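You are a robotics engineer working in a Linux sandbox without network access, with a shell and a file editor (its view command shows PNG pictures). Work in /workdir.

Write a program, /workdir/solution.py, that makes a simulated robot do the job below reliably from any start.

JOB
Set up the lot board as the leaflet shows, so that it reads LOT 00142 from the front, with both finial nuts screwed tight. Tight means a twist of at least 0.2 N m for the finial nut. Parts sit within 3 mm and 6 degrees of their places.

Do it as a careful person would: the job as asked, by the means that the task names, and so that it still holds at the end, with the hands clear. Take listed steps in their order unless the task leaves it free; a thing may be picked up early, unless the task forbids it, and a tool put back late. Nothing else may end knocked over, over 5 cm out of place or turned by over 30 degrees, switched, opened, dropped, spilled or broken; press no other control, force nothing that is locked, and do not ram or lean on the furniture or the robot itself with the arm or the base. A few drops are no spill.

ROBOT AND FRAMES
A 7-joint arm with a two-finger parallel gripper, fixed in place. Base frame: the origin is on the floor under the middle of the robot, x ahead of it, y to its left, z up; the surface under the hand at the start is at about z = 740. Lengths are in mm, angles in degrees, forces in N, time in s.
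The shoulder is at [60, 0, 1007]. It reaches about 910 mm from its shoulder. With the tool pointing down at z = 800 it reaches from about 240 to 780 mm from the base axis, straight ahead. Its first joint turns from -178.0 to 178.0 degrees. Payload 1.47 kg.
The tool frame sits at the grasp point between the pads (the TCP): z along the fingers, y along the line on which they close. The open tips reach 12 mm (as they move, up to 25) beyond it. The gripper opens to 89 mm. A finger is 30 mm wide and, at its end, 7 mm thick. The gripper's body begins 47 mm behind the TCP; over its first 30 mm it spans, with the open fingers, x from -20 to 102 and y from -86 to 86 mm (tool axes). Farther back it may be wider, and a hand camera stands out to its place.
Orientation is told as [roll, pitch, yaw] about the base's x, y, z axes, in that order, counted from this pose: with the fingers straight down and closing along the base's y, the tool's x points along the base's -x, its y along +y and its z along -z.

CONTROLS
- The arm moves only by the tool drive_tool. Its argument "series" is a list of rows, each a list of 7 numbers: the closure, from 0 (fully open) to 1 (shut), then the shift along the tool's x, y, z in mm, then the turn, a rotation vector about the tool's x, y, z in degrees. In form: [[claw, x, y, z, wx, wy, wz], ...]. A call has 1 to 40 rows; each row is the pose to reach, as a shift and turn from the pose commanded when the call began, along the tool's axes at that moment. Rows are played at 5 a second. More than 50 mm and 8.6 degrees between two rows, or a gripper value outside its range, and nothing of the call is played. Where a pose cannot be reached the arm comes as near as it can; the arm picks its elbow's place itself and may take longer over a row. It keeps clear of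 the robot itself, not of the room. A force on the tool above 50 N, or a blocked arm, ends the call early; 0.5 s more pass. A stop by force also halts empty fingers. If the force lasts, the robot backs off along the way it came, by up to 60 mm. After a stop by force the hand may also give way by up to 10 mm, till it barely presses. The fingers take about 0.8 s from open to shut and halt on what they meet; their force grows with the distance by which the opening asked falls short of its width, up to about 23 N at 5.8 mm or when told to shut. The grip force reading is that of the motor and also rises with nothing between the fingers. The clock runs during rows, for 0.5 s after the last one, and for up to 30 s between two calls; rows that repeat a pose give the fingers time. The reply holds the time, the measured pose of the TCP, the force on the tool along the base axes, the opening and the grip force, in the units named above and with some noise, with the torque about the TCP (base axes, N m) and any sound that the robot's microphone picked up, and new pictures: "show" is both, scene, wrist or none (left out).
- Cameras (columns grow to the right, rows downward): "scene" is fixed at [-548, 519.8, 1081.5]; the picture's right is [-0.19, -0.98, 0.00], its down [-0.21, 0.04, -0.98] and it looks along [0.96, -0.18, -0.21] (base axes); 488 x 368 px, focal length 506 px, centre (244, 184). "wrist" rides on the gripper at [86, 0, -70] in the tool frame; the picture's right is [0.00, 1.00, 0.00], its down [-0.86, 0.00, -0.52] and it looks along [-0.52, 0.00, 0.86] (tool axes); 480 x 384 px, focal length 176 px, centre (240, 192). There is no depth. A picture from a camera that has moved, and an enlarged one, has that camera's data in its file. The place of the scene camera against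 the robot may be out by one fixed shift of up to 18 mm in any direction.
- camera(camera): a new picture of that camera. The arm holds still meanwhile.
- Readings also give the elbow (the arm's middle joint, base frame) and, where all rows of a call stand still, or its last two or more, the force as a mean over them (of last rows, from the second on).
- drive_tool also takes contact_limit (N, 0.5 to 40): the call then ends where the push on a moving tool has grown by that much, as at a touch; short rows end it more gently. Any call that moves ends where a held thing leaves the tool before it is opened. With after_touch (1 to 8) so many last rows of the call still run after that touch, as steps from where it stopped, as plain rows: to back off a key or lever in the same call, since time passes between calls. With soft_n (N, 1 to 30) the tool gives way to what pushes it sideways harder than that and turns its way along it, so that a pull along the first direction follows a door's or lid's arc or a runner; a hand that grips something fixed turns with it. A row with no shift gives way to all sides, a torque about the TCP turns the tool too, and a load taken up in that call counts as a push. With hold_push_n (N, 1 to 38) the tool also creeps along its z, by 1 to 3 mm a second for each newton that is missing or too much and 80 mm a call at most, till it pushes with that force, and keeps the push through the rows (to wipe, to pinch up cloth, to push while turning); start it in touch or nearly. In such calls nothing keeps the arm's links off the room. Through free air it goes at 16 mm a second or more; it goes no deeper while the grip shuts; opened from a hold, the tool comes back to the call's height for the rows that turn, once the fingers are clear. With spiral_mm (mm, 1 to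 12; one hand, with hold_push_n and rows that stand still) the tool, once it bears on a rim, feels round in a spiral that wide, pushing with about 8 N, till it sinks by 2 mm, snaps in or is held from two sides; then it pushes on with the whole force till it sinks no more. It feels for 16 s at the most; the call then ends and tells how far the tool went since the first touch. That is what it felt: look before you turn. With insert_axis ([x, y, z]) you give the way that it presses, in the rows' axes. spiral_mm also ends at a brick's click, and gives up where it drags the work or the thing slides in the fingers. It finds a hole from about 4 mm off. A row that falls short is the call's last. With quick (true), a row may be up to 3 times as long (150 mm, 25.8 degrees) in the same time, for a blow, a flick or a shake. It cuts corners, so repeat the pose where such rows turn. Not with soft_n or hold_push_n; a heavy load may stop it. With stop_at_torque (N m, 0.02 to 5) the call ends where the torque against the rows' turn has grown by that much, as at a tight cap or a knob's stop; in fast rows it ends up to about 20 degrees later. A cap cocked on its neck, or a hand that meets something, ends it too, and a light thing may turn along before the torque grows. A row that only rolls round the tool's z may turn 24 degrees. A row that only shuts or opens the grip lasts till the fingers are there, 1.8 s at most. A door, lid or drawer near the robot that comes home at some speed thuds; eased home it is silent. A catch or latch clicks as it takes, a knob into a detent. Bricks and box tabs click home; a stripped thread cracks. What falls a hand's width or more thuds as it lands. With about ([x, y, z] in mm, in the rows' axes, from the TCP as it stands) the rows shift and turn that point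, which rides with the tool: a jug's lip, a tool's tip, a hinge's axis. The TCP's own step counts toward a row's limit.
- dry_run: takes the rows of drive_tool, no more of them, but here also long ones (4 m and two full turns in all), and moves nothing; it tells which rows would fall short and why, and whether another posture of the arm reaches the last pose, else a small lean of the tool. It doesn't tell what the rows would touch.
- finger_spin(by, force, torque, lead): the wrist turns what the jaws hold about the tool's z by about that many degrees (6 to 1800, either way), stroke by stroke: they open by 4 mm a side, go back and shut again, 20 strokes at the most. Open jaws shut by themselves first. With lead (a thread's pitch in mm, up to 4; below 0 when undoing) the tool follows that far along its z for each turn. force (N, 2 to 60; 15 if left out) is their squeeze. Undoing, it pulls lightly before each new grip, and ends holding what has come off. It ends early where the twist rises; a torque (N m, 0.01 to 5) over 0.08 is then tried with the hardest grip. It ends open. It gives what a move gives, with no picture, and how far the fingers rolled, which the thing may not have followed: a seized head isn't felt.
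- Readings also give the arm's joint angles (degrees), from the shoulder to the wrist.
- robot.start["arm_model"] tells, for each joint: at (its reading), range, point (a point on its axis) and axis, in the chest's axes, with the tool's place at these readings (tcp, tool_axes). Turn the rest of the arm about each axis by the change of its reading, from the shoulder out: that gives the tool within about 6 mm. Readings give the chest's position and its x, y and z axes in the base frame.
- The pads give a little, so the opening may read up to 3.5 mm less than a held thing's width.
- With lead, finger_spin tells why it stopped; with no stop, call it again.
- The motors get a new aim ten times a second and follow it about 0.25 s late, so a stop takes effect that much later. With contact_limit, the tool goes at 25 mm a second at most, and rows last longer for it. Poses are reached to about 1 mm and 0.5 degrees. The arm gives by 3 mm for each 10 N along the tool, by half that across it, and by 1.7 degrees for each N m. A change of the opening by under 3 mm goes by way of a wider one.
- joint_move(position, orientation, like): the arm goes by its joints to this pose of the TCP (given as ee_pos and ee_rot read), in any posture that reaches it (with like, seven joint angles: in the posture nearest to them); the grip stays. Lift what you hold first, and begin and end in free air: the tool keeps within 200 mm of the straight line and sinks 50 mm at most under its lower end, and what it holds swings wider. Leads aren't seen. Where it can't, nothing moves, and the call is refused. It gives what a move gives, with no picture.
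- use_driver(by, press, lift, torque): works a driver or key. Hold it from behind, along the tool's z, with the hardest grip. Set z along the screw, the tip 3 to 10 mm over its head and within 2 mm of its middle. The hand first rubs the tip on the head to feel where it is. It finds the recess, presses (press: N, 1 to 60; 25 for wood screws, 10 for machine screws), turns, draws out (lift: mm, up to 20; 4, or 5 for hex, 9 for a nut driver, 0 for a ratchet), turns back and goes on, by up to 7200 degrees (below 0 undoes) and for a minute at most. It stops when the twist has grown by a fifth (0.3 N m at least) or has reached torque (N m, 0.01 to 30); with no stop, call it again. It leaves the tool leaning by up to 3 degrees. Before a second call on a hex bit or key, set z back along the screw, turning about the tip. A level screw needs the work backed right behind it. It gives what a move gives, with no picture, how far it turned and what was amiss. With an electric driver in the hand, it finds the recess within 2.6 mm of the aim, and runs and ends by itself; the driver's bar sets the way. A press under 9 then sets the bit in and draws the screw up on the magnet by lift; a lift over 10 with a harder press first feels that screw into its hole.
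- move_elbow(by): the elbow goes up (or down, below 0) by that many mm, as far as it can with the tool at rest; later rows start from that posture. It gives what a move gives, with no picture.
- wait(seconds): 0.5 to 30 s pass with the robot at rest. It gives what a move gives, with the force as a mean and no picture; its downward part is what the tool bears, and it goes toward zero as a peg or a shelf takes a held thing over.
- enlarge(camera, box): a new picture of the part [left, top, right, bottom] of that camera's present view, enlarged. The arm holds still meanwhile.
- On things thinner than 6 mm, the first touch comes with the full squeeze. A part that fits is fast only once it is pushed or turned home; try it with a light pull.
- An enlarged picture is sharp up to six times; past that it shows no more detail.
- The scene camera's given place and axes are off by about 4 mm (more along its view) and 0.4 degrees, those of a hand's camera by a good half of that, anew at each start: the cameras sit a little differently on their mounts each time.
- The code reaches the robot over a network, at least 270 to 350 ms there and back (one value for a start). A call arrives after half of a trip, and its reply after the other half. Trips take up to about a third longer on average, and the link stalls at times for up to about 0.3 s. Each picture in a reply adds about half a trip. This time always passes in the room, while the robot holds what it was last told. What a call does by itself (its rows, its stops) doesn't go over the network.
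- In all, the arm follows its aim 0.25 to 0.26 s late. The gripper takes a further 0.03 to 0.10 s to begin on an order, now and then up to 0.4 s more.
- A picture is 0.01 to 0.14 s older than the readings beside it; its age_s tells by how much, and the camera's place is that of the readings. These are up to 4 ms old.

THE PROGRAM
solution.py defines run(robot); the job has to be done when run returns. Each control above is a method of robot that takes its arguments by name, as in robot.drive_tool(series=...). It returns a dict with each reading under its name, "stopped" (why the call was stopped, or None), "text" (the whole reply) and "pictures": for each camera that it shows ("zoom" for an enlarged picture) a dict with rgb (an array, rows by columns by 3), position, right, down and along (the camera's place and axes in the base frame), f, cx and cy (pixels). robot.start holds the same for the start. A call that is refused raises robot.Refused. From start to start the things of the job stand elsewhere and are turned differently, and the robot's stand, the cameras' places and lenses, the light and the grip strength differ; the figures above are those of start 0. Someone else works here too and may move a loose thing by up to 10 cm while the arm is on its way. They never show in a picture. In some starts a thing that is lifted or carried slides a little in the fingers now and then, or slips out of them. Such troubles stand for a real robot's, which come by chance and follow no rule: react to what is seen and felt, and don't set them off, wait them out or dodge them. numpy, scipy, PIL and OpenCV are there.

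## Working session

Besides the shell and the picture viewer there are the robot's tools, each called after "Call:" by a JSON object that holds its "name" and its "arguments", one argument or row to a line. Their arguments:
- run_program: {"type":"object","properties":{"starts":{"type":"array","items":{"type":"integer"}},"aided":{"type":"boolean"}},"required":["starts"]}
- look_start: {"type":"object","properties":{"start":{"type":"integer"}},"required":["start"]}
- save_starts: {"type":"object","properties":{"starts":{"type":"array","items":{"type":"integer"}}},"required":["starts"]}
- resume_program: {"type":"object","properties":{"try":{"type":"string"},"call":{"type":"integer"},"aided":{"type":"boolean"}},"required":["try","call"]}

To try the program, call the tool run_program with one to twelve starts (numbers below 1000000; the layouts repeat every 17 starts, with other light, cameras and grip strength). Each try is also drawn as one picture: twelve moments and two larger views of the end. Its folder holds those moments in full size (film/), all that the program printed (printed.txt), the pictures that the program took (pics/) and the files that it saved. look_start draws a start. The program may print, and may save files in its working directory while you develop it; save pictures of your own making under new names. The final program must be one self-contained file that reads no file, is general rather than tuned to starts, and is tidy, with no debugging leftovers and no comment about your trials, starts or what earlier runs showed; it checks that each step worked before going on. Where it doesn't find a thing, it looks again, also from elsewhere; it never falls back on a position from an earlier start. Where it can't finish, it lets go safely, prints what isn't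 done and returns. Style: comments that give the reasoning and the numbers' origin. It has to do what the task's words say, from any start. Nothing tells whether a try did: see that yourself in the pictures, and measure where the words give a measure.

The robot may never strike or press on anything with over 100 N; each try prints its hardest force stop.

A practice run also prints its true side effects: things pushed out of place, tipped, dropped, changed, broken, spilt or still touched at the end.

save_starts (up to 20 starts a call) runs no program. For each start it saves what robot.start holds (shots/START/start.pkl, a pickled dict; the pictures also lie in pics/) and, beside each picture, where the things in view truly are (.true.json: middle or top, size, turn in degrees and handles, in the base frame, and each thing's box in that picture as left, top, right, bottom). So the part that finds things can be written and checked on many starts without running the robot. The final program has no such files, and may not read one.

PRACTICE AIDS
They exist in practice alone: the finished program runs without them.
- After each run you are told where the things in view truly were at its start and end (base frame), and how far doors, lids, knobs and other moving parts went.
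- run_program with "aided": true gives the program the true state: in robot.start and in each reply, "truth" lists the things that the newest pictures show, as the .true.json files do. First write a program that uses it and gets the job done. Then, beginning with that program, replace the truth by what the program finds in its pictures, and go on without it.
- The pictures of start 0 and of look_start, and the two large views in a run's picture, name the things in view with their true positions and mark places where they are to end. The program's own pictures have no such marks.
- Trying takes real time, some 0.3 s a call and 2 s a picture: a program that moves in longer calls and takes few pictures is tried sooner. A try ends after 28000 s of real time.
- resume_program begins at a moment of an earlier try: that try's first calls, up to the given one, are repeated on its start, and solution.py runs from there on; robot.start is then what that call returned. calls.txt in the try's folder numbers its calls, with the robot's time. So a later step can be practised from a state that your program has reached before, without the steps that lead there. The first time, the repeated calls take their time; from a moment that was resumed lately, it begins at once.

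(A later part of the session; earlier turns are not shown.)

```bash
cd /workdir; sed -n 345,592p dev/p1_see.py
```

```text
    """The share of the points seen that look like the material; 0 if few are seen."""
    values = likeness(views, points, material)[0]
    return np.nanmean(values) if np.isfinite(values).mean() > 0.25 else 0.0


# ---------------------------------------------------------------- exact places: edges
def find_edges(view, shape, T, reach):
    """For each outline point in view, the nearest clear edge within reach (mm) across it."""
    points, tangents = shape.outline(apply(inv(T), view.eye()))
    world = apply(T, points)
    pixels, depth = view.project(world)
    along = view.project(apply(T, points + tangents))[0] - pixels
    length = np.linalg.norm(along, axis=1)
    keep = view.shows(world, margin=4) & (length * depth / view.f > 0.25)    # not seen end on
    if not keep.any():
        return None
    points, pixels, scale = points[keep], pixels[keep], depth[keep] / view.f
    along = along[keep] / length[keep, None]
    across = along[:, ::-1] * [-1, 1]
    radius = np.clip(reach / scale, 2, 40)[:, None]
    steps = np.arange(-np.ceil(radius.max()) - 1.5, np.ceil(radius.max()) + 1.6, 0.5)
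    line = pixels[:, None] + across[:, None] * steps[:, None]
    profile = np.mean([view.sample(line + k * along[:, None]) for k in (-1.5, 0, 1.5)], 0)
    # Shadows change only the brightness, so a change of colour counts for more.
    slope = np.linalg.norm((profile[:, 2:] - profile[:, :-2]) * [1, 2, 2], axis=2)
    before, here, after = slope[:, :-2], slope[:, 1:-1], slope[:, 2:]
    steps = steps[2:-2]
    peak = (here >= before) & (here > after) & (here > 0.035) & (np.abs(steps) <= radius)
    score = peak * np.minimum(here, 0.25) * np.exp(-(steps / radius) ** 2)
    pick = np.arange(len(score)), score.argmax(1)
    bend = np.minimum(before[pick] - 2 * here[pick] + after[pick], -1e-6)
    offset = steps[pick[1]] + 0.25 * (before[pick] - after[pick]) / bend
    return dict(view=view, points=points, found=score[pick] > 0, across=across, scale=scale,
                target=pixels + across * offset[:, None])


ON_TABLE, UPRIGHT, ACROSS, SLIDING, LOOSE = (0, 1, 5), (0, 1), (1,), (2,), range(6)     # free parts of a nudge


def fit(views, shape, T, free=ON_TABLE, reaches=(5, 3, 2, 1), calibrate=False):
    """Moves the pose until the shape's edges lie on the pictures' edges.

    Returns the pose and its support: the share of the outline that has an edge right on
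    it. As a long thing fits its own long edges anywhere, each free shift gets its own share
    and their geometric mean counts. With calibrate, the camera's error on its mount is solved for as well.
    """
    optics, free = views[0].optics, list(free)
    for reach in reaches:
        matches = [m for m in (find_edges(view, shape, T, reach) for view in views) if m]
        if sum(m["found"].sum() for m in matches) < 8:
            return T, 0.0
        found = np.concatenate([m["found"] for m in matches])

        def unpack(x):
            step = np.zeros(6)
            step[free] = x[:len(free)]
            return T @ nudge(step), optics.mount + (x[len(free):] if calibrate else 0)

        def misses(moved, mount=None):
            return np.concatenate([((m["view"].project(apply(moved, m["points"]), mount)[0] - m["target"])
                                    * m["across"]).sum(1) * m["scale"] for m in matches])

        def costs(x):
            # Weak pulls keep what the pictures don't fix; the mount is good to
            # some 3 mm and 0.3 degrees.
            moved, mount = unpack(x)
            return np.r_[misses(moved, mount)[found], 0.05 * x, mount * [0.1, 0.1, 0.1, 1, 1, 1] * calibrate]

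        T, optics.mount = unpack(least_squares(costs, np.zeros(len(free) + 6 * calibrate), loss="cauchy",
                                               f_scale=reach / 4, max_nfev=15).x)
    left = misses(T)
    close = found & (np.abs(left) < np.maximum(0.6, 0.8 * np.concatenate([m["scale"] for m in matches])))
    weights = [(misses(T @ shift(*np.eye(3)[k])) - left) ** 2 + 1e-9 for k in free if k < 3]
    shares = [np.average(close, weights=w) for w in weights]
    return T, np.prod(shares) ** (1 / len(shares))


def fit_near(views, shape, T, free, reaches, xs=(0,), ys=(0,), zs=(0,)):
    """The best fit from several starts, since parallel edges can catch a single one."""
    return max((fit(views, shape, T @ shift(*start), free, reaches) for start in lattice(xs, ys, zs)),
               key=lambda result: result[1])


def hole_centre(view, T):
    """The point, within 5 mm of T, round which the colours change in rings; None if there is none.

    A chamfered hole shows several rims, 4 to 6 mm from its middle, and a fit of one circle
    would catch different ones on different sides.
    """
    ticks = np.arange(-12, 12.05, 0.1)
    points = apply(T, lattice(ticks, ticks, [0]))
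    patch = view.colours(points).reshape(len(ticks), -1, 3).astype(np.float32)
    radius = np.hypot(*np.meshgrid(ticks, ticks))
    rings = [np.float32(abs(radius - r) < 0.15) for r in np.arange(3.8, 6.2, 0.3)]
    means = [cv2.filter2D(patch, -1, ring / ring.sum()) for ring in rings]
    contrast = np.sqrt((np.diff(means, axis=0) ** 2).sum((0, 3))) * (radius < 5)
    return points[contrast.argmax()] if contrast.max() > 0.3 else None      # holes 0.5 up, wood 0.1


def stud_centre(view, T):
    """The middle of the brightest brass near T; None if that isn't a stud's top.

    The flat top has 27 square mm; where no light glances off it, the whole stud's 50 look alike.
    """
    disc = lattice(*[np.arange(-7, 7.1, 0.2)] * 2, [0])
    disc = disc[np.hypot(*disc.T[:2]) < 7]
    for _ in range(5):
        light, _, yellow = view.colours(apply(T, disc)).T
        brass = np.maximum(ramp(yellow, 0.18, 0.3), ramp(light - np.median(light), 0.5, 0.65))   # glare bleaches it
        if (brass > 0.5).sum() < 100:
            return None
        weights = brass * ramp(light - np.percentile(light[brass > 0.5], 80), -0.3, -0.15)
        T = T @ shift(*weights @ disc / weights.sum())
    return T[:3, 3] if 18 < weights.sum() * 0.2 ** 2 < 60 else None


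# ---------------------------------------------------------------- rough places: colour
CELL = 3.0      # mm; a quarter of the narrowest band that a template tests


class Plan:
    """A square of the table as seen from above."""

    def __init__(self, views, middle, half):
        self.views = views
        self.axis = np.arange(-half, half + 1, CELL)
        self.cells = lattice(middle[0] + self.axis, middle[1] + self.axis, [TABLE])
        self.taken = np.zeros(len(self.cells), bool)

    def maps(self, height, *materials):
        values = np.nan_to_num(likeness(self.views, self.cells + [0, 0, height], *materials))
        values[:, self.taken] = 0
        return values.reshape(len(materials), len(self.axis), -1).astype(np.float32)

    def take(self, T, x, y):
        """Leaves a rectangle that is already explained out of later searches."""
        low, high = box(x, y, 1e3)
        local = apply(inv(T), self.cells)
        self.taken |= ((local > low) & (local < high)).all(1)

    def match(self, terms, size, yaws, count=3):
        """The best few places as (score, pose).

        A term is (map, region, weight): the map's mean over the region, which is a
        test of a thing's own x and y.
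        """
        ticks = np.arange(-np.ceil(size / CELL), np.ceil(size / CELL) + 1) * CELL
        cells = lattice(ticks, ticks, [0])
        best = np.full(terms[0][0].shape, -np.inf)
        best_yaw = np.zeros_like(best)
        for yaw in yaws:
            x, y, _ = apply(pose(yaw=-yaw), cells).T
            score = 0
            for values, region, weight in terms:
                kernel = region(x, y).reshape(len(ticks), -1).astype(np.float32)
                score = score + weight * cv2.filter2D(values, -1, kernel / kernel.sum(),
                                                      borderType=cv2.BORDER_CONSTANT)
            best_yaw[score > best] = yaw
            best = np.maximum(best, score)
        best, found = best.ravel(), []
        for _ in range(count):
            k = best.argmax()
            found.append((best[k], pose(self.cells[k], best_yaw.flat[k])))
            best[np.linalg.norm(self.cells - self.cells[k], axis=1) < max(25, size / 5)] = -np.inf
        return found

    def match_slab(self, values, length, width, count=3):
        """An oblong of one material with none of it at its sides or ends.

        The bands start 9 mm out, as side faces show there when seen at a slant.
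        """
        a, b = length / 2, width / 2
        terms = [(values, lambda x, y: (abs(x) < a) & (abs(y) < b), 1.0),
                 (values, lambda x, y: (abs(x) < a) & (abs(abs(y) - b - 15) < 6), -0.7),
                 (values, lambda x, y: (abs(abs(x) - a - 12) < 9) & (abs(y) < b), -0.3)]
        return self.match(terms, np.hypot(a + 22, b + 22), np.arange(0, 180, 2.5), count)


ROUGH = (9, 6, 4, 3, 2)     # edge reaches from a template's place, which is good to some 8 mm
ABOUT_TURN = pose(yaw=180)
END_OVER_END = pose((0, 0, TILE_H), pitch=180)


def best_fit(views, shape, candidates, least_score, free=ON_TABLE):
    """Of the template matches, the one whose edges fit best; None if none does."""
    fits = [(*fit(views, shape, T, free, ROUGH), score) for score, T in candidates
            if score > least_score]
    fits = [(support + score, T) for T, support, score in fits if support > 0.3]
    return max(fits, key=lambda pair: pair[0])[1] if fits else None


def find_frame(plan, shape):
    """The frame's pose. Its front is the side that has the brass strips."""
    T = best_fit(plan.views, shape, plan.match_slab(plan.maps(10, "dark wood")[0], 330, 96), 0.45)
    if T is None:
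        return None
    return max((fit(plan.views, shape, T @ turn, reaches=(3, 2))[0] for turn in (np.eye(4), ABOUT_TURN)),
               key=lambda T: front_brass(plan.views, T))


def front_brass(views, T):
    tops = lattice(np.add.outer(slot_x(np.arange(6) - 0.5), [-4, 0, 4]).ravel(), [-7], [SLOT_MOUTH])
    return share(views, apply(T, tops), "brass")


def find_leaflet(plan):
    """The pose of the sheet's lower edge, where paper meets table over 420 mm."""
    paper, table = plan.maps(0, "paper", "table")
    half = SHEET_W / 2
    terms = [(paper, lambda x, y: (abs(x) < half) & (abs(y - 9) < 9), 1.0),
             (paper, lambda x, y: (abs(x) < half) & (abs(y + 9) < 9), -1.0),
             (paper, lambda x, y: (abs(abs(x) - half - 20) < 15) & (abs(y - 9) < 9), -0.5),
             (plan.maps(0, "dark wood")[0], lambda x, y: (abs(x) < half) & (abs(y - 80) < 40), 1.0)]
    score, T = plan.match(terms, half + 40, np.arange(0, 360, 3), 1)[0]
    return T if score > 0.45 else None


def find_table_edge(plan):
    """The pose of the table's near edge, the longest straight one, with y pointing onto the table."""
    table = likeness(plan.views, plan.cells, "table")[0].reshape(len(plan.axis), -1)
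    slope = np.nan_to_num(np.stack(np.gradient(table), -1)).reshape(-1, 2)
    edge = np.linalg.norm(slope, axis=1) > 0.1

    def straightness(yaw):
        inward = pose(yaw=yaw)[:2, 1]
        votes, at = np.histogram(plan.cells[edge, :2] @ inward, np.arange(0, 450, 2 * CELL),
                                 weights=slope[edge] @ inward)
        return votes.max(), yaw, at[votes.argmax()]

    _, yaw, near = max(straightness(yaw) for yaw in np.arange(0, 360, 0.5))
    return pose(yaw=yaw) @ shift(0, near, TABLE)


def find_walls(plan, edge, things):
    """Poses of the walls at the table's ends, with y pointing into the wall.

    An end is the first line across the table, beyond the things on it, at which the colour
    changes; a wall is grey beyond it.
    """
    walls = []
    for side in (-1, 1):
        last = max(side * apply(inv(edge), things)[:, 0])
        strip = apply(edge, lattice(side * (last + np.arange(0, 400, 2)), np.arange(20, 400, 5), [0]))
        colours = np.full((len(strip), 3), np.nan)
        for view in sorted(plan.views, key=lambda view: view.shows(strip).sum()):
            colours[view.shows(strip)] = view.colours(strip)[view.shows(strip)]
        colours = colours.reshape(200, -1, 3)
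        steps = colours[4:] - colours[:-4]
```

```bash
cd /workdir; cat dev/p2_arm.py; cat dev/p4_debug.py
```

```text
# ---------------------------------------------------------------- the arm
SHOULDER = np.array([60.0, 0.0])
FINGERS_DOWN = np.diag([-1.0, 1.0, -1.0, 1.0])
CAMERA_ON_HAND = np.array([86.0, 0.0, -70.0])
FULL_OPENING = 88.5


class Trouble(Exception):
    """A step has failed in a way that another try may mend."""


class GiveUp(Exception):
    """The job can't be finished."""


def hand(xyz, yaw, lean=0.0):
    """A tool pose with the fingers down; lean swings their tips towards the camera's side."""
    return pose(xyz, yaw) @ FINGERS_DOWN @ pose(pitch=lean)


def raised(T, by):
    return shift(z=by) @ T


def at_height(T, z):
    return raised(T, z - T[2, 3])


def polar(T):
    x, y = T[:2, 3] - SHOULDER
    return np.hypot(x, y), np.degrees(np.arctan2(y, x))


def from_polar(radius, bearing, z):
    return np.r_[SHOULDER + radius * pose(yaw=bearing)[:2, 0], z]


def wrist_roll(T):
    """Roughly the last joint's angle at a pose, with the elbow up. It ends at 175 degrees."""
    return wrap(polar(T)[1] - yaw_of(T) - 180)


def stretch(T):
    """The wrist joint's distance from the shoulder, 649 mm at full stretch (from arm_model).

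    That joint lies 247 mm behind the TCP and 76 mm off the tool's axis, on the shoulder's side.
    """
    top = apply(T, (0, 0, -247)) - (*SHOULDER, 1007)
    along = top @ T[:3, 2]
    return np.hypot(along, np.sqrt(top @ top - along ** 2) - 76)


def within_reach(T):
    """The pose with its fingers swung outwards as far as is needed to reach it."""
    about = pose(T[:3, 3], polar(T)[1])
    for _ in range(60):
        if stretch(T) < 630:
            break
        T = about @ pose(pitch=-0.5) @ inv(about) @ T
    return T


def hand_hull(opening):
    """Points on the hand in the tool frame: fingers, palm, camera, the box opposite it, wrist."""
    tip, half = tip_reach(opening), opening / 2
    both = np.array([-1, 1])
    return np.vstack([
        lattice([-15, 0, 15], np.outer(both, [half, half + 7]).ravel(), [tip, tip - 15]),
        lattice([-17, 0, 17], both * (half + 18), [tip - 30, tip - 50]),
        lattice([-20, 0, 20], np.linspace(-1, 1, 11) * (55 + 0.7 * half), [-47, -77]),
        lattice(np.linspace(20, 102, 8), np.linspace(-24, 24, 5), [-47, -75, -100]),
        lattice([-62, -45], [-18, 0, 18], [-80, -120]),
        *[apply(pose(yaw=yaw), lattice([48], [0], [-90, -125, -160, -220, -285])) for yaw in range(0, 360, 30)]])


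class Arm:
    """Moves to poses in the base frame, always reckoned from the measured pose."""

    def __init__(self, robot):
        self.robot, self.optics = robot, Optics()
        self.claw = 0.0
        self.load = None        # the Part in the fingers
        self.held_at = 0.0      # the opening at which it was gripped
        self.read(robot.start)

    def read(self, reply):
        self.reply = reply
        roll, pitch, yaw = reply["ee_rot"]
        self.T = pose(reply["ee_pos"], yaw, pitch, roll) @ FINGERS_DOWN
        self.opening = reply["gripper_width"]
        return reply

    def ask(self, control, **arguments):
        try:
            return self.read(control(**arguments))
        except self.robot.Refused as why:
            raise Trouble(f"the arm refused a move: {why}")

    def drive(self, poses, **options):
        """Plays the poses as rows; tells whether the call was stopped early."""
        rows = [[float(self.claw), *map(float, six_of(inv(self.T) @ T))] for T in poses]
        reply = self.ask(self.robot.drive_tool, series=rows, **options)
        note('STOP', reply["stopped"], tell(self.T), self.opening, reply['time_s']) if reply["stopped"] and 'as much as was asked' not in reply["stopped"] else None
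        # The pads give 3.5 mm at most, and a nut's ball is 4 mm thinner than its drum.
        if self.load and self.opening < max(2, self.held_at - 8):
            note('DROP', reply['time_s'], tell(self.T))
            part, self.load = self.load, None
            part.T, part.lost = self.T @ part.in_hand, True
            raise Trouble(f"the {part.name} slipped out of the fingers")
        return bool(reply["stopped"])

    def follow(self, poses, **options):
        """Plays a path of any length; tells whether it was stopped early."""
        poses = [within_reach(T) for T in poses]
        while poses:
            # A call takes 40 rows, and a rotation vector less than half a turn.
            count = 1
            while (count < min(len(poses), 40)
                   and np.linalg.norm(six_of(inv(self.T) @ poses[count])[3:]) < 160):
                count += 1
            if self.drive(poses[:count], **options):
                return True
            if gap(self.T, poses[count - 1]) > 15:
                note('SHORT', self.reply['text'], tell(poses[count - 1]), stretch(poses[count - 1]))
                raise Trouble("the arm fell short of a pose")
            poses = poses[count:]
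        return False

    def line(self, goal, step=30.0, **options):
        """A straight move in steps of so many mm; tells whether it was stopped early."""
        move = six_of(inv(self.T) @ goal)
        count = int(max(np.linalg.norm(move[:3]) / step, np.linalg.norm(move[3:]) / 6)) + 1
        return self.follow([self.T @ nudge(move * (k + 1) / count) for k in range(count)], **options)

    def free_line(self, goal, step=30.0):
        if self.line(goal, step):
            raise Trouble(f"a move was stopped: {self.reply['stopped']}")

    def ease(self, goal):
        """Slowly up to a touch, giving way sideways, so that chamfers can lead a part in."""
        self.line(goal, 2, contact_limit=8, soft_n=2)

    def settle(self, goal, point=(0, 0, 0), within=0.5):
        """Corrects the joints' play until a point in the tool frame is where it should be."""
        for _ in range(4):
            if (np.linalg.norm((apply(self.T, point) - apply(goal, point))[..., :2], axis=-1).max() < within
                    and gap(self.T, goal) < 1.5):
                break
            self.free_line(goal)

    def swing_path(self, goal, inset=0.0):
        """An arc round the shoulder, eased at both ends, that keeps the wrist within its range.

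        inset draws the middle of the arc towards the shoulder.
        """
        def parts(T):
            return np.array([*polar(T), T[2, 3], wrist_roll(T)])

        def tilt(T):
            return six_of(inv(hand(T[:3, 3], yaw_of(T))) @ T)

        start, end = parts(self.T), parts(goal)
        joint = self.reply["joint angles"][6]
        start[3] = joint + wrap(start[3] - joint)
        change, tilting = end - start, tilt(goal) - tilt(self.T)
        length = np.linalg.norm([abs(change[0]) + 3 * inset, change[2],
                                 np.radians(change[1]) * max(start[0], end[0])])
        turn = np.linalg.norm([change[1] - change[3], *tilting[3:]])
        count = int(1.57 * max(length / 42, turn / 7)) + 1        # easing peaks at pi/2 of the mean
        poses = []
        for t in (1 - np.cos(np.pi * np.arange(1, count + 1) / count)) / 2:
            radius, bearing, z, roll = start + t * change
            poses.append(hand(from_polar(radius - inset * np.sin(np.pi * t), bearing, z),
                              bearing - roll - 180) @ nudge(tilt(self.T) + t * tilting))
        return poses

    def open_to(self, opening):
        claw = np.clip(1 - opening / FULL_OPENING, 0, 1)
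        if claw != self.claw:
            self.claw = claw
            self.drive([self.T] * 4)

    def pixels(self, T, points):
        """Where points would fall in the whole wrist picture from a tool pose, and their depth."""
        local = apply(inv(T @ self.mounting), points)
        depth = np.maximum(local[:, 2:], 30)
        return self.lens[1:] + self.lens[0] * local[:, :2] / depth, depth

    def would_show(self, T, points):
        """The share of the points that the camera would see from a tool pose."""
        inside = (np.abs(self.pixels(T, points)[0] / self.lens[1:] - 1) < 0.92).all(1)
        return np.mean(inside & ~hidden(apply(inv(T), points), hand_boxes(self.opening), CAMERA_ON_HAND))

    def look(self, points=None, margin=15.0):
        """A wrist picture, enlarged to the given points plus a margin in mm."""
        if points is None:
            return self.picture((100, 0, 380, 224))         # all that lies above the fingertips
        pixels, depth = self.pixels(self.T, points)
        pad = self.lens[0] * margin / depth
        size = 2 * self.lens[1:]
        low, high = np.clip((pixels - pad).min(0), 0, size), np.clip((pixels + pad).max(0), 0, size)
        half = size / 2 * np.clip(((high - low) / size).max(), 1 / 6, 1)    # sharp up to six times
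        middle = np.clip((low + high) / 2, half, size - half)
        return self.picture((*(middle - half), *(middle + half)))

    def picture(self, area):
        reply = self.robot.enlarge(camera="wrist", box=[int(round(v)) for v in area])
        picture = reply["pictures"]["zoom"]
        view = View(picture, self.T, self.opening, self.optics)
        note_view(self, reply)
        if self.load:
            view.screens.append((self.T @ self.load.in_hand, [self.load.bounds]))
        return view

    def learn_camera(self):
        picture = self.robot.start["pictures"]["wrist"]
        self.mounting = inv(self.T) @ View(picture, self.T, self.opening, self.optics).given
        self.lens = np.array([picture["f"], picture["cx"], picture["cy"]])



import re, pickle
DUMP = []

LOG = []


def note(*a):
    LOG.append(' '.join(str(np.round(np.asarray(x, float), 2).tolist() if isinstance(x, (np.ndarray, float, np.floating)) else x) for x in a))


def tell(T):
    return np.r_[T[:3, 3], yaw_of(T)]



def true_off(arm, T, part):
    if not arm.truth:
        return None
    h = {TILE: 36, BAR: 14, NUT: 17}[part.shape]
    t = min((t for t in arm.truth if part.name.split()[0] in t['name'] and 'holder' not in t['name']), key=lambda t: np.linalg.norm(apply(inv(T), t['centre']) - [0, 0, h]), default=None)
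    return None if t is None else np.r_[apply(inv(T), t['centre']) - [0, 0, h], wrap(t['yaw'] - yaw_of(T))]


def note_view(self, reply):
    self.truth = reply.get('truth')
    DUMP.append(dict(tool=self.T, opening=self.opening, mount=self.optics.mount.copy(), tint=self.optics.tint, truth=self.truth, in_hand=self.load.in_hand if self.load else None, load=self.load.name if self.load else None))


def logged(f):
    def g(robot):
        try:
            f(robot)
        finally:
            pickle.dump(DUMP, open('dump.pkl', 'wb'))
            open('log.txt', 'w').write('\n'.join(LOG))
    return g


run = logged(run)
```

```bash
cd /workdir; sed -n 1,400p dev/p3_job.py
```

```text
# ---------------------------------------------------------------- the job
ABOVE = TABLE + 210       # TCP height at which the fingertips clear the finished board by 25 mm
PITCH, THREAD = 1.25, 7.3   # the M8 stud's pitch, and how far the nut screws down it
TWIST = 0.3               # N m; half as much again as the job asks
NUT_GRIP = 27.5           # TCP over the nut's underside
SIGHT_RANGE = 275.0       # camera over what it measures: 0.26 mm a pixel, with the hand clear of all
INKED = 0.35              # log brightness by which a digit's strokes are darker than its tile, at least
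LOOK_LEAN = 18.0          # puts what is right under the camera well above the fingers in its picture


class Part:
    """A loose part: how it looks, how it is gripped, and where it is."""

    def __init__(self, name, material, shape, thickness, grips, T):
        self.name, self.material, self.shape = name, material, shape
        self.bounds = np.array([shape.hull.min(0) - 1, shape.hull.max(0) + 1])
        self.thickness = thickness
        self.grips = grips          # possible tool poses in the part's own frame, while it stands
        self.T = T
        self.in_hand = None         # its pose in the tool frame, once it has been gripped
        self.lost = False           # it is no longer known to stand at T
        self.look_error = 0.0       # how much too high it shows in the present grip


def pinch(height, yaw, lean, thickness, x=0.0):
    """A grip whose fingertips, 30 mm wide, have their lowest corner at this height."""
    return (pose(yaw=yaw) @ hand((x, 0, height + 15 * abs(np.sin(np.radians(lean)))), 0, lean)
            @ shift(z=-tip_reach(thickness)))


def tile_part(digit, T):
    # The deepest grip ends 10 mm over the holder's rails and is the firmest; the others keep
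    # the hand higher where it must. Leaning along the tile gains reach; leaning the other
    # way, 7 mm off the middle, gains 16 mm of room from a wall.
    grips = [pinch(TILE_H - depth, yaw, lean, TILE_T, off - depth / 2 * np.sin(np.radians(lean)))
             for depth in (44, 32, 20) for lean, off in ((0, 0), (12, 0), (20, 0), (-5, -7)) for yaw in (0, 180)]
    return Part(f"tile {digit}", digit, TILE, TILE_T, grips, T)


def bar_part(T):
    # Upright over its middle the pads cover 26 of its 28 mm; leaning keeps the hand off other things.
    grips = [pinch(2, yaw, lean, BAR_T) for lean in (0, 15, -15) for yaw in (0, 180)]
    return Part("header bar", "dark wood", BAR, BAR_T, grips, T)


def nut_part(T):
    # The pads take the drum, with their lowest corner 3 mm over its underside. Leaning
    # keeps the hand off the frame where a nut stands close to it.
    grips = [pinch(3, yaw, lean, NUT_D) for lean in (0, -15) for yaw in range(0, 360, 15)]
    return Part("finial nut", "brass", NUT, NUT_D, grips, T)


def missing(part):
    part.lost = True
    return part


# For a part that has fallen over: the widths by which it can be held along its axes, and the
# ways to set it down with what each costs: standing, lying face up, lying face down, and at
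# worst on another edge. A nut rights itself from up to 40 degrees, so it may be let go on
# the rim of its drum.
WIDTHS = {TILE: {0: TILE_W, 1: TILE_T, 2: TILE_H}, NUT: {0: NUT_D}}
RESTS = {TILE: [(0, np.eye(4)), (100, pose((0, -36, 3), roll=-90)), (130, pose((0, 36, 3), roll=90)),
                (300, ON_EDGE), (300, ON_EDGE @ END_OVER_END), (400, END_OVER_END)],
         NUT: [(0, np.eye(4)), (10, pose((0, 0, 4.5), roll=-20)), (100, pose((0, -17, 13), roll=-90))]}


def fingertips(T, opening):
    """The outer corners of the fingertips, allowing for 5 mm of travel."""
    return apply(T, lattice([-15, 15], np.array([-1, 1]) * (opening / 2 + 12), [tip_reach(opening)]))


def over_table(T, opening):
    """Whether the hand leans no further than the arm can follow, and its body clears the table."""
    body = hand_hull(opening)
    return T[2, 2] < -0.47 and apply(T, body[body[:, 2] < 0])[:, 2].min() > TABLE + 6


def side_grips(shape, T):
    """Grips on a part that lies anyhow, as (tool pose, width, square mm under each pad)."""
    core = apply(T, CORES[shape])
    centre = core.mean(0)
    lows = np.unique(np.maximum(TABLE + 1.2, [centre[2] - 12, core[:, 2].max() - 16]))   # fingertip heights
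    for axis, width in WIDTHS[shape].items():
        if abs(T[2, axis]) > 0.4:
            continue
        for y in (T[:3, axis], -T[:3, axis]):
            square = pose(centre, np.degrees(np.arctan2(-y[0], y[1])), roll=np.degrees(np.arcsin(y[2])))
            for along, lean, low in lattice(np.arange(-18, 19, 6), np.arange(-60, 61, 15), lows):
                grip = square @ hand((along, 0, 0), 0, lean) @ shift(z=-tip_reach(width))
                sink = fingertips(grip, width)[:, 2].min() - low
                grip = shift(*-sink * square[:3, 2] / square[2, 2]) @ grip
                x, _, z = apply(inv(grip), core).T
                area = np.sum((abs(x) < 15) & (z < tip_reach(width))) / width
                if area > 15 and over_table(grip, width + 16):
                    yield grip, width, area


def rolling(side, yaw, width, height):
    """Tool poses that roll the bar over a lower edge: gripping, letting go, and drawing away.

    On its wider face it topples at 52 degrees. At 55, the lower finger still fits
    between it and the table, if it holds only the top 10 mm.
    """
    grip, edge = pinch(height - 10, yaw, 0, width), shift(y=-side * width / 2)
    tipped = edge @ pose(roll=55 * side) @ inv(edge) @ grip
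    return grip, tipped, shift(0, -45 * side, 6) @ tipped


def same_place(A, B):
    """Within what the job allows: 3 mm and 6 degrees."""
    return gap(A, B) < 3 and np.linalg.norm(six_of(inv(A) @ B)[3:]) < 6


def between(left, right):
    """The pose on the table midway between two points, with x from the first to the second."""
    return pose((*(left + right)[:2] / 2, TABLE), np.degrees(np.arctan2(*(right - left)[1::-1])))


class Job:
    def __init__(self, robot):
        self.robot, self.arm = robot, Arm(robot)
        self.arm.learn_camera()
        self.frame = self.leaflet = self.bar = self.table_edge = None
        self.nuts, self.holders, self.walls = [], [], []
        self.tile = self.nut = None     # the ones being set
        self.filled, self.bar_on = set(), False
        self.holders_lost = False
        self.blocked = []               # hand poses at which something was in the way

    # ------------------------------------------------------------ keeping clear
    def obstacles(self, skip=()):
        """Poses and boxes. skip holds parts, "frame" or "holders"."""
        things = [(shift(*SHOULDER, TABLE), box(70, 70, (0, 330)))]       # the robot's own column
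        things += [(T, box(2000, (0, 500), 2000)) for T in self.walls]
        if self.frame is not None and "frame" not in skip:
            things += [(self.frame, part) for part in (
                box(165, 48, (0, 14)), box(156, 19, (0, 26)), box(156, 11, (0, POST_TOP + BAR_H * self.bar_on)))]
            things += [(self.frame, box((x - 13, x + 13), 13, (0, STUD_TOP + 21 * self.bar_on)))
                       for x in (-STUD_X, STUD_X)]
        for T, places, tiles in self.holders * ("holders" not in skip):
            things.append((T, box(holder_length(places) / 2, 25, (0, HOLDER_TOP))))
            things += [(T, tile_box(x, HOLDER_FLOOR)) for _, x in tiles]
        things += [(part.T, part.bounds) for part in [self.bar, *self.nuts]
                   if part and not part.lost and part not in skip and part is not self.arm.load]
        if self.leaflet is not None:
            things.append((self.leaflet @ pose(roll=-SHEET_LEAN), box(SHEET_W / 2, (0, 90), (0, SHEET_H))))
        return things

    def clearance(self, points, skip=()):
        least = 100.0
        for T, (low, high) in self.obstacles(skip):
            local = apply(inv(T), points)
            least = min(least, np.linalg.norm(local - np.clip(local, low, high), axis=1).min())
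        return least

    def strain(self, T, opening, skip=(), wanted=30):
        """How bad a hand pose is: near to other things, or near to an end of the arm's range."""
        room = self.clearance(apply(T, hand_hull(opening)), skip)
        roll, far = abs(wrist_roll(T)), stretch(at_height(T, max(T[2, 3], ABOVE - 40)))
        return (max(0, wanted - room) ** 2 / 3 + max(0, roll - 140) ** 2 / 6 + roll / 90
                + max(0, far - 612, 270 - stretch(T)) ** 2 / 10)

    def safe_height(self, T):
        """The TCP height at which hand and load, even if it slides, clear all on the table."""
        load = self.arm.load
        if not load:
            return ABOVE
        lowest = apply(T @ load.in_hand, corners(load.bounds))[:, 2].min()
        return max(ABOVE, T[2, 3] - lowest + TABLE + STUD_TOP + 21 * self.bar_on + 35)

    def travel(self, goal):
        """Up, round, and to the goal or the safe height over it, whichever is higher."""
        arm = self.arm
        # Joints 1 and 3 creep against each other from move to move, till one is at its end.
        first, _, third = arm.reply["joint angles"][:3]
        if abs(first) > 170 or (not arm.load and max(abs(first - polar(arm.T)[1]), abs(third)) > 70):
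            note('stand up', arm.reply["joint angles"], stretch(arm.T))
            self.stand_up(476, 1080)        # there they are in line, and turn back with the hand at rest
        if arm.T[2, 3] < self.safe_height(arm.T) - 5:
            arm.free_line(at_height(arm.T, self.safe_height(arm.T)))
        goal = at_height(goal, max(goal[2, 3], self.safe_height(goal)))
        hull = hand_hull(arm.opening)
        if arm.load:
            hull = np.vstack([hull, apply(arm.load.in_hand, np.linspace(*arm.load.bounds, 20)),
                              apply(arm.load.in_hand, corners(arm.load.bounds))])
        paths = [arm.swing_path(goal, inset) for inset in (0, 50, 100, 150)]
        rooms = [np.array([self.clearance(apply(T, hull), ["frame"]) for T in path]) for path in paths]
        best = np.argmin([np.mean(np.maximum(0, 40 - room) ** 2) + k for k, room in enumerate(rooms)])
        if rooms[best].min() <= 0:
            raise Trouble("there is no clear way for the hand")
        if arm.follow(paths[best]):
            raise Trouble(f"a move was stopped: {arm.reply['stopped']}")

    def look_down(self, spots, points=None, yaw=None, height=303.0, lean=LOOK_LEAN):
        """Brings the camera over one of the spots, in the easiest pose that shows the points."""
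        arm, points = self.arm, spots if points is None else points

        def cost(T):
            turn = wrist_roll(T) - wrist_roll(arm.T) if yaw is None else 6 * wrap(yaw_of(T) - yaw)
            return (self.strain(T, arm.opening, ["frame"], 55) + 40 * (1 - arm.would_show(T, points))
                    + abs(turn) / 30)

        self.travel(min((hand((*spot[:2], TABLE + height), (yaw or 0) + turn, lean) @ shift(*-CAMERA_ON_HAND)
                         for spot in spots for turn in range(0, 360, 15)), key=cost))

    # ------------------------------------------------------------ finding things
    def survey_view(self, bearing, radius=300.0, z=1170.0):
        """A picture outwards over the table. At this radius the hand stays near the robot."""
        options = [hand(from_polar(r, bearing, z), bearing + 180, 26) for r in radius - np.arange(0, 100, 20)]
        self.travel(min(options, key=lambda T: self.strain(T, FULL_OPENING, wanted=40) - polar(T)[0] / 20))
        return self.arm.look()

    def stand_up(self, radius, z):
        """Goes up to this radius and height, and into the elbow-up posture that wrist_roll assumes."""
        arm = self.arm
        bearing = polar(arm.T)[1]
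        if self.frame is not None:      # keep off the walls
            bearing = np.clip(bearing, *polar(self.frame)[1] + np.array([-15, 15]))
        place = from_polar(radius, bearing, z)
        try:
            arm.free_line(at_height(arm.T, z))
        except Trouble:         # with joint 1 at its end, the way across is the only one
            if arm.T[2, 3] < self.safe_height(arm.T) - 20:
                raise
        arm.free_line(shift(*(place - arm.T[:3, 3])) @ arm.T)
        posture = np.array([bearing, (radius - 476) / 6, 0, 105, 0, 90, 0])

        def take(like):
            return arm.ask(self.robot.joint_move, position=place.tolist(), like=like.tolist(),
                           orientation=[0, 0, wrap(bearing + 180)])
        try:
            take(posture)
        except Trouble:         # too far for one move
            take((posture + arm.reply["joint angles"]) / 2)
            take(posture)

    def sweep(self):
        """Looks round until the frame shows; returns the views by their bearing."""
        optics, first = self.arm.optics, polar(self.arm.T)[1]
        views, bearing = {}, first
        for _ in range(8):
            view = views[bearing] = self.survey_view(bearing)
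            optics.tint = table_tint(np.vstack([v.colour[::4, ::4].reshape(-1, 3) for v in views.values()]))
            self.frame = find_frame(Plan([view], from_polar(450, bearing, 0), 400), frame_shape())
            if self.frame is not None:
                return views
            # Go on at the side that shows more dark wood, but in the end try both.
            ends = min(views), max(views)
            wood = [share([views[end]], lattice([0], [0], [0]) + [
                from_polar(r, end + side * a, TABLE) for r in range(280, 700, 10) for a in range(0, 40)],
                "dark wood") for end, side in zip(ends, (-1, 1))]
            right = (wood[0] > wood[1] and ends[0] > first - 80) or ends[1] > first + 80
            bearing = ends[0] - 30 if right else ends[1] + 30
        raise GiveUp("the lot board frame isn't to be seen")

    def survey(self):
        """Finds all the things. Where one is missing, looks further round and from elsewhere."""
        self.stand_up(300, 1170)
        seen = self.sweep()
        middle = polar(self.frame)[1]
        views = [view for bearing, view in seen.items() if abs(bearing - middle) < 65]
        ring = apply(self.frame, lattice(np.arange(-200, 201, 5), [-90, -70, 70, 90], [0]))
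        colours = np.vstack([view.sample(view.project(ring[view.shows(ring)])[0][None])[0]
                             for view in views if view.shows(ring).any()])
        self.arm.optics.tint = table_tint(colours)
        for offsets, radius, z in (((-35, 0, 35), 300, 1170), ((-55, -18, 18, 55), 340, 1200)):
            wanted = [middle + d for d in offsets
                      if radius != 300 or min(abs(middle + d - b) for b in seen) > 10]
            views += [self.survey_view(b, radius, z)
                      for b in sorted(wanted, reverse=polar(self.arm.T)[1] > middle)]
            plan = Plan(views, from_polar(400, middle, 0), 560)
            frame = find_frame(Plan(views, self.frame[:2, 3], 280), frame_shape())   # one view may show only part
            self.frame = self.frame if frame is None else frame
            plan.take(self.frame, 165, 48)
            self.leaflet = find_leaflet(plan)
            if self.leaflet is not None:
                plan.take(self.leaflet, SHEET_W / 2 + 5, (5, 200))
                for view in views:
                    view.screens.append((self.leaflet @ pose(roll=-SHEET_LEAN) @ shift(z=-5),
                                         [box(SHEET_W / 2 + 12, (0, 1), (0, SHEET_H + 20))]))
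            bar, nuts, self.holders = find_bar(plan), find_nuts(plan), find_holders(plan)
            self.bar = missing(bar_part(self.frame)) if bar is None else bar_part(bar)
            self.nuts = [nut_part(T) for T in nuts] + [missing(nut_part(self.frame)) for _ in range(2 - len(nuts))]
            ends = [apply(T, lattice([-1, 1], [0], [0]) * holder_length(n) / 2) for T, n, _ in self.holders]
            self.table_edge = find_table_edge(plan)
            self.walls = find_walls(plan, self.table_edge,
                                    np.vstack([apply(self.frame, corners(box(165, 48, 0))), *ends]))
            if bar is not None and len(nuts) == len(self.holders) == 2 and self.leaflet is not None:
                break
        note('survey', len(views), 'frame', tell(self.frame), 'bar', tell(self.bar.T), 'nuts', *[tell(T) for T in nuts], 'leaflet', tell(self.leaflet))
        note('walls', *[(round(yaw_of(w), 1), round(-inv(w)[1, 3])) for w in self.walls])
        note('holders', *[(tell(T).round().tolist(), p, [(d, int(x)) for d, x in tiles]) for T, p, tiles in self.holders])
        if len(self.holders) < 2:
            raise Trouble("a tile holder isn't to be seen")

    def plan_round(self, T, turn):
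        """Fresh pictures of the place round a thing, from a side that changes with each turn."""
        bearing = polar(T)[1]
        offsets, radius, z = (((-12, 12), 320, 1170), ((-30, 0, 30), 340, 1200), ((-45, -15, 15, 45), 290, 1130))[turn]
        plan = Plan([self.survey_view(bearing + d, radius, z) for d in offsets], T[:2, 3], 330 + 100 * turn)
        if self.leaflet is not None:
            plan.take(self.leaflet, SHEET_W / 2 + 5, (5, 400))
        return plan

    def search(self, name, T, finder):
        """Looks for a thing that isn't where it was, up to three times."""
        for turn in range(3):
            found = finder(self.plan_round(T, turn))
            if found is not None:
                note('found again', name)
                return found
        raise GiveUp(f"the {name} isn't to be seen")

    def board(self):
        return frame_shape(self.filled, self.bar_on)

    def calibrate(self):
        """Sees the frame from both ends, two heights and two leans, which gives the camera's error too."""
        optics, views = self.arm.optics, []
        for turn, x, height, lean in ((0, -70, 290, 0), (0, 70, 390, 32), (180, 70, 390, 0), (180, -70, 310, 32)):
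            self.look_down(apply(self.frame, [(x, 0, 0)]), None, yaw_of(self.frame) + turn, height, lean)
            views.append(self.arm.look(apply(self.frame, corners(box(165, 48, (0, 70)))), 15))
            views.append(self.arm.look(apply(self.frame, corners(box((x - 35, x + 35), 45, (20, 72)))), 10))
        fits = []
        for start in lattice([-3, 3], np.arange(-10.5, 11, 3), [0]):     # its long edges lie 3 mm apart
            optics.mount = np.zeros(6)
            fits.append((*fit(views, self.board(), self.frame @ shift(*start), reaches=(8, 5, 4, 3, 2, 1.5, 1),
                              calibrate=True), optics.mount))
        T, support, optics.mount = max(fits, key=lambda result: result[1])
        note('calibrate', 0, tell(T), support, optics.mount, front_brass(views, T), sum(f[1] > support - 0.03 for f in fits))
        # The right fit has a support of 0.7 or more, and brass where the strips are. The task
        # puts the camera's error at a few mm and tenths of a degree.
        if support < 0.6 or front_brass(views, T) < 0.25 or np.abs(optics.mount[3:]).max() > 0.9:
            optics.mount = np.zeros(6)
            self.find_frame_again()
            raise Trouble("the frame wasn't where it had been seen")
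        self.frame = T

    def find_frame_again(self):
        T = self.search("frame", self.frame, lambda plan: find_frame(plan, self.board()))
        # Tiles and bar hide the brass that tells its front, which then is the side that it was.
        turned = self.filled and abs(wrap(yaw_of(T) - yaw_of(self.frame))) > 90
        self.frame = T @ ABOUT_TURN if turned else T

    def check_frame(self, area, slack=0.0):
        """Measures the frame from where the hand is; tells whether it is still about there.

        A pose that is known better than this look can tell is kept, up to a slack in mm.
        """
        views = [self.arm.look(apply(self.frame, corners(part)), 8) for part in (box(165, 48, (0, 90)), area)]
        T, support = fit(views, self.board(), self.frame, reaches=(3, 2, 1.5, 1))
        if support < 0.65:
            T, support = fit_near(views, self.board(), self.frame, ON_TABLE, (6, 4, 2, 1.5, 1), (-6, 0, 6), (-6, 0, 6))
        note('  frame', tell(T), support, six_of(inv(self.frame) @ T)[[0, 1, 5]])
        if support > 0.5 and gap(T, self.frame) + 2.5 * abs(wrap(yaw_of(T) - yaw_of(self.frame))) > slack:
            self.frame = T
        return support > 0.5

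    def sight(self, centre_of, T, yaw):
        """A stud's or a hole's place, seen from straight above, where its height does no harm.

        Things that must meet are seen from the same distance and with the hand turned as it will be
        for gripping or placing, so the camera's errors cancel. None if the thing doesn't show.
        """
        self.look_down([T[:3, 3]], None, yaw, T[2, 3] - TABLE + SIGHT_RANGE)
        found = centre_of(self.arm.look([T[:3, 3]], 15), T)
        note('  sight', centre_of.__name__, None if found is None else apply(inv(T), found)[:2])
        return found

    def sight_stud(self, x, yaw):
        for _ in range(2):
            stud = self.sight(stud_centre, self.frame @ shift(x, 0, STUD_TOP), yaw)
            if stud is not None:
                return stud
            if not self.check_frame(box((x - 50, x + 50), 50, (0, POST_TOP))):
                self.find_frame_again()
        raise Trouble("a stud can't be made out")

    # ------------------------------------------------------------ picking and placing
    def was_blocked(self, goal):
        misses = [six_of(inv(T) @ goal) for T in self.blocked]
        return any(np.linalg.norm(miss[:3]) < 15 and np.linalg.norm(miss[3:]) < 35 for miss in misses)

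    def choose_grip(self, part, place=None):
        opening, height = part.thickness + 16, part.T[2, 3] - TABLE
        grips, skip = part.grips, [part]
        if part.shape is TILE and height > SLOT_FLOOR - 3:
            skip.append("frame")
            grips = [grip for grip in grips if fingertips(grip, TILE_T)[:, 2].min() + height > SLOT_MOUTH]
        elif part.shape is TILE and height > 3:
            skip.append("holders")

        def cost(grip):
            total = self.strain(part.T @ grip, opening, skip) + 100 * self.was_blocked(part.T @ grip)
            if place is not None:
                total += self.strain(place @ grip, opening, [part, "frame"])
            # Upright, deep and in the middle, if it can be.
            return total + 60 * (1 + grip[2, 2]) + 2 * grip[2, 3] + 3 * np.hypot(*grip[:2, 3])
```

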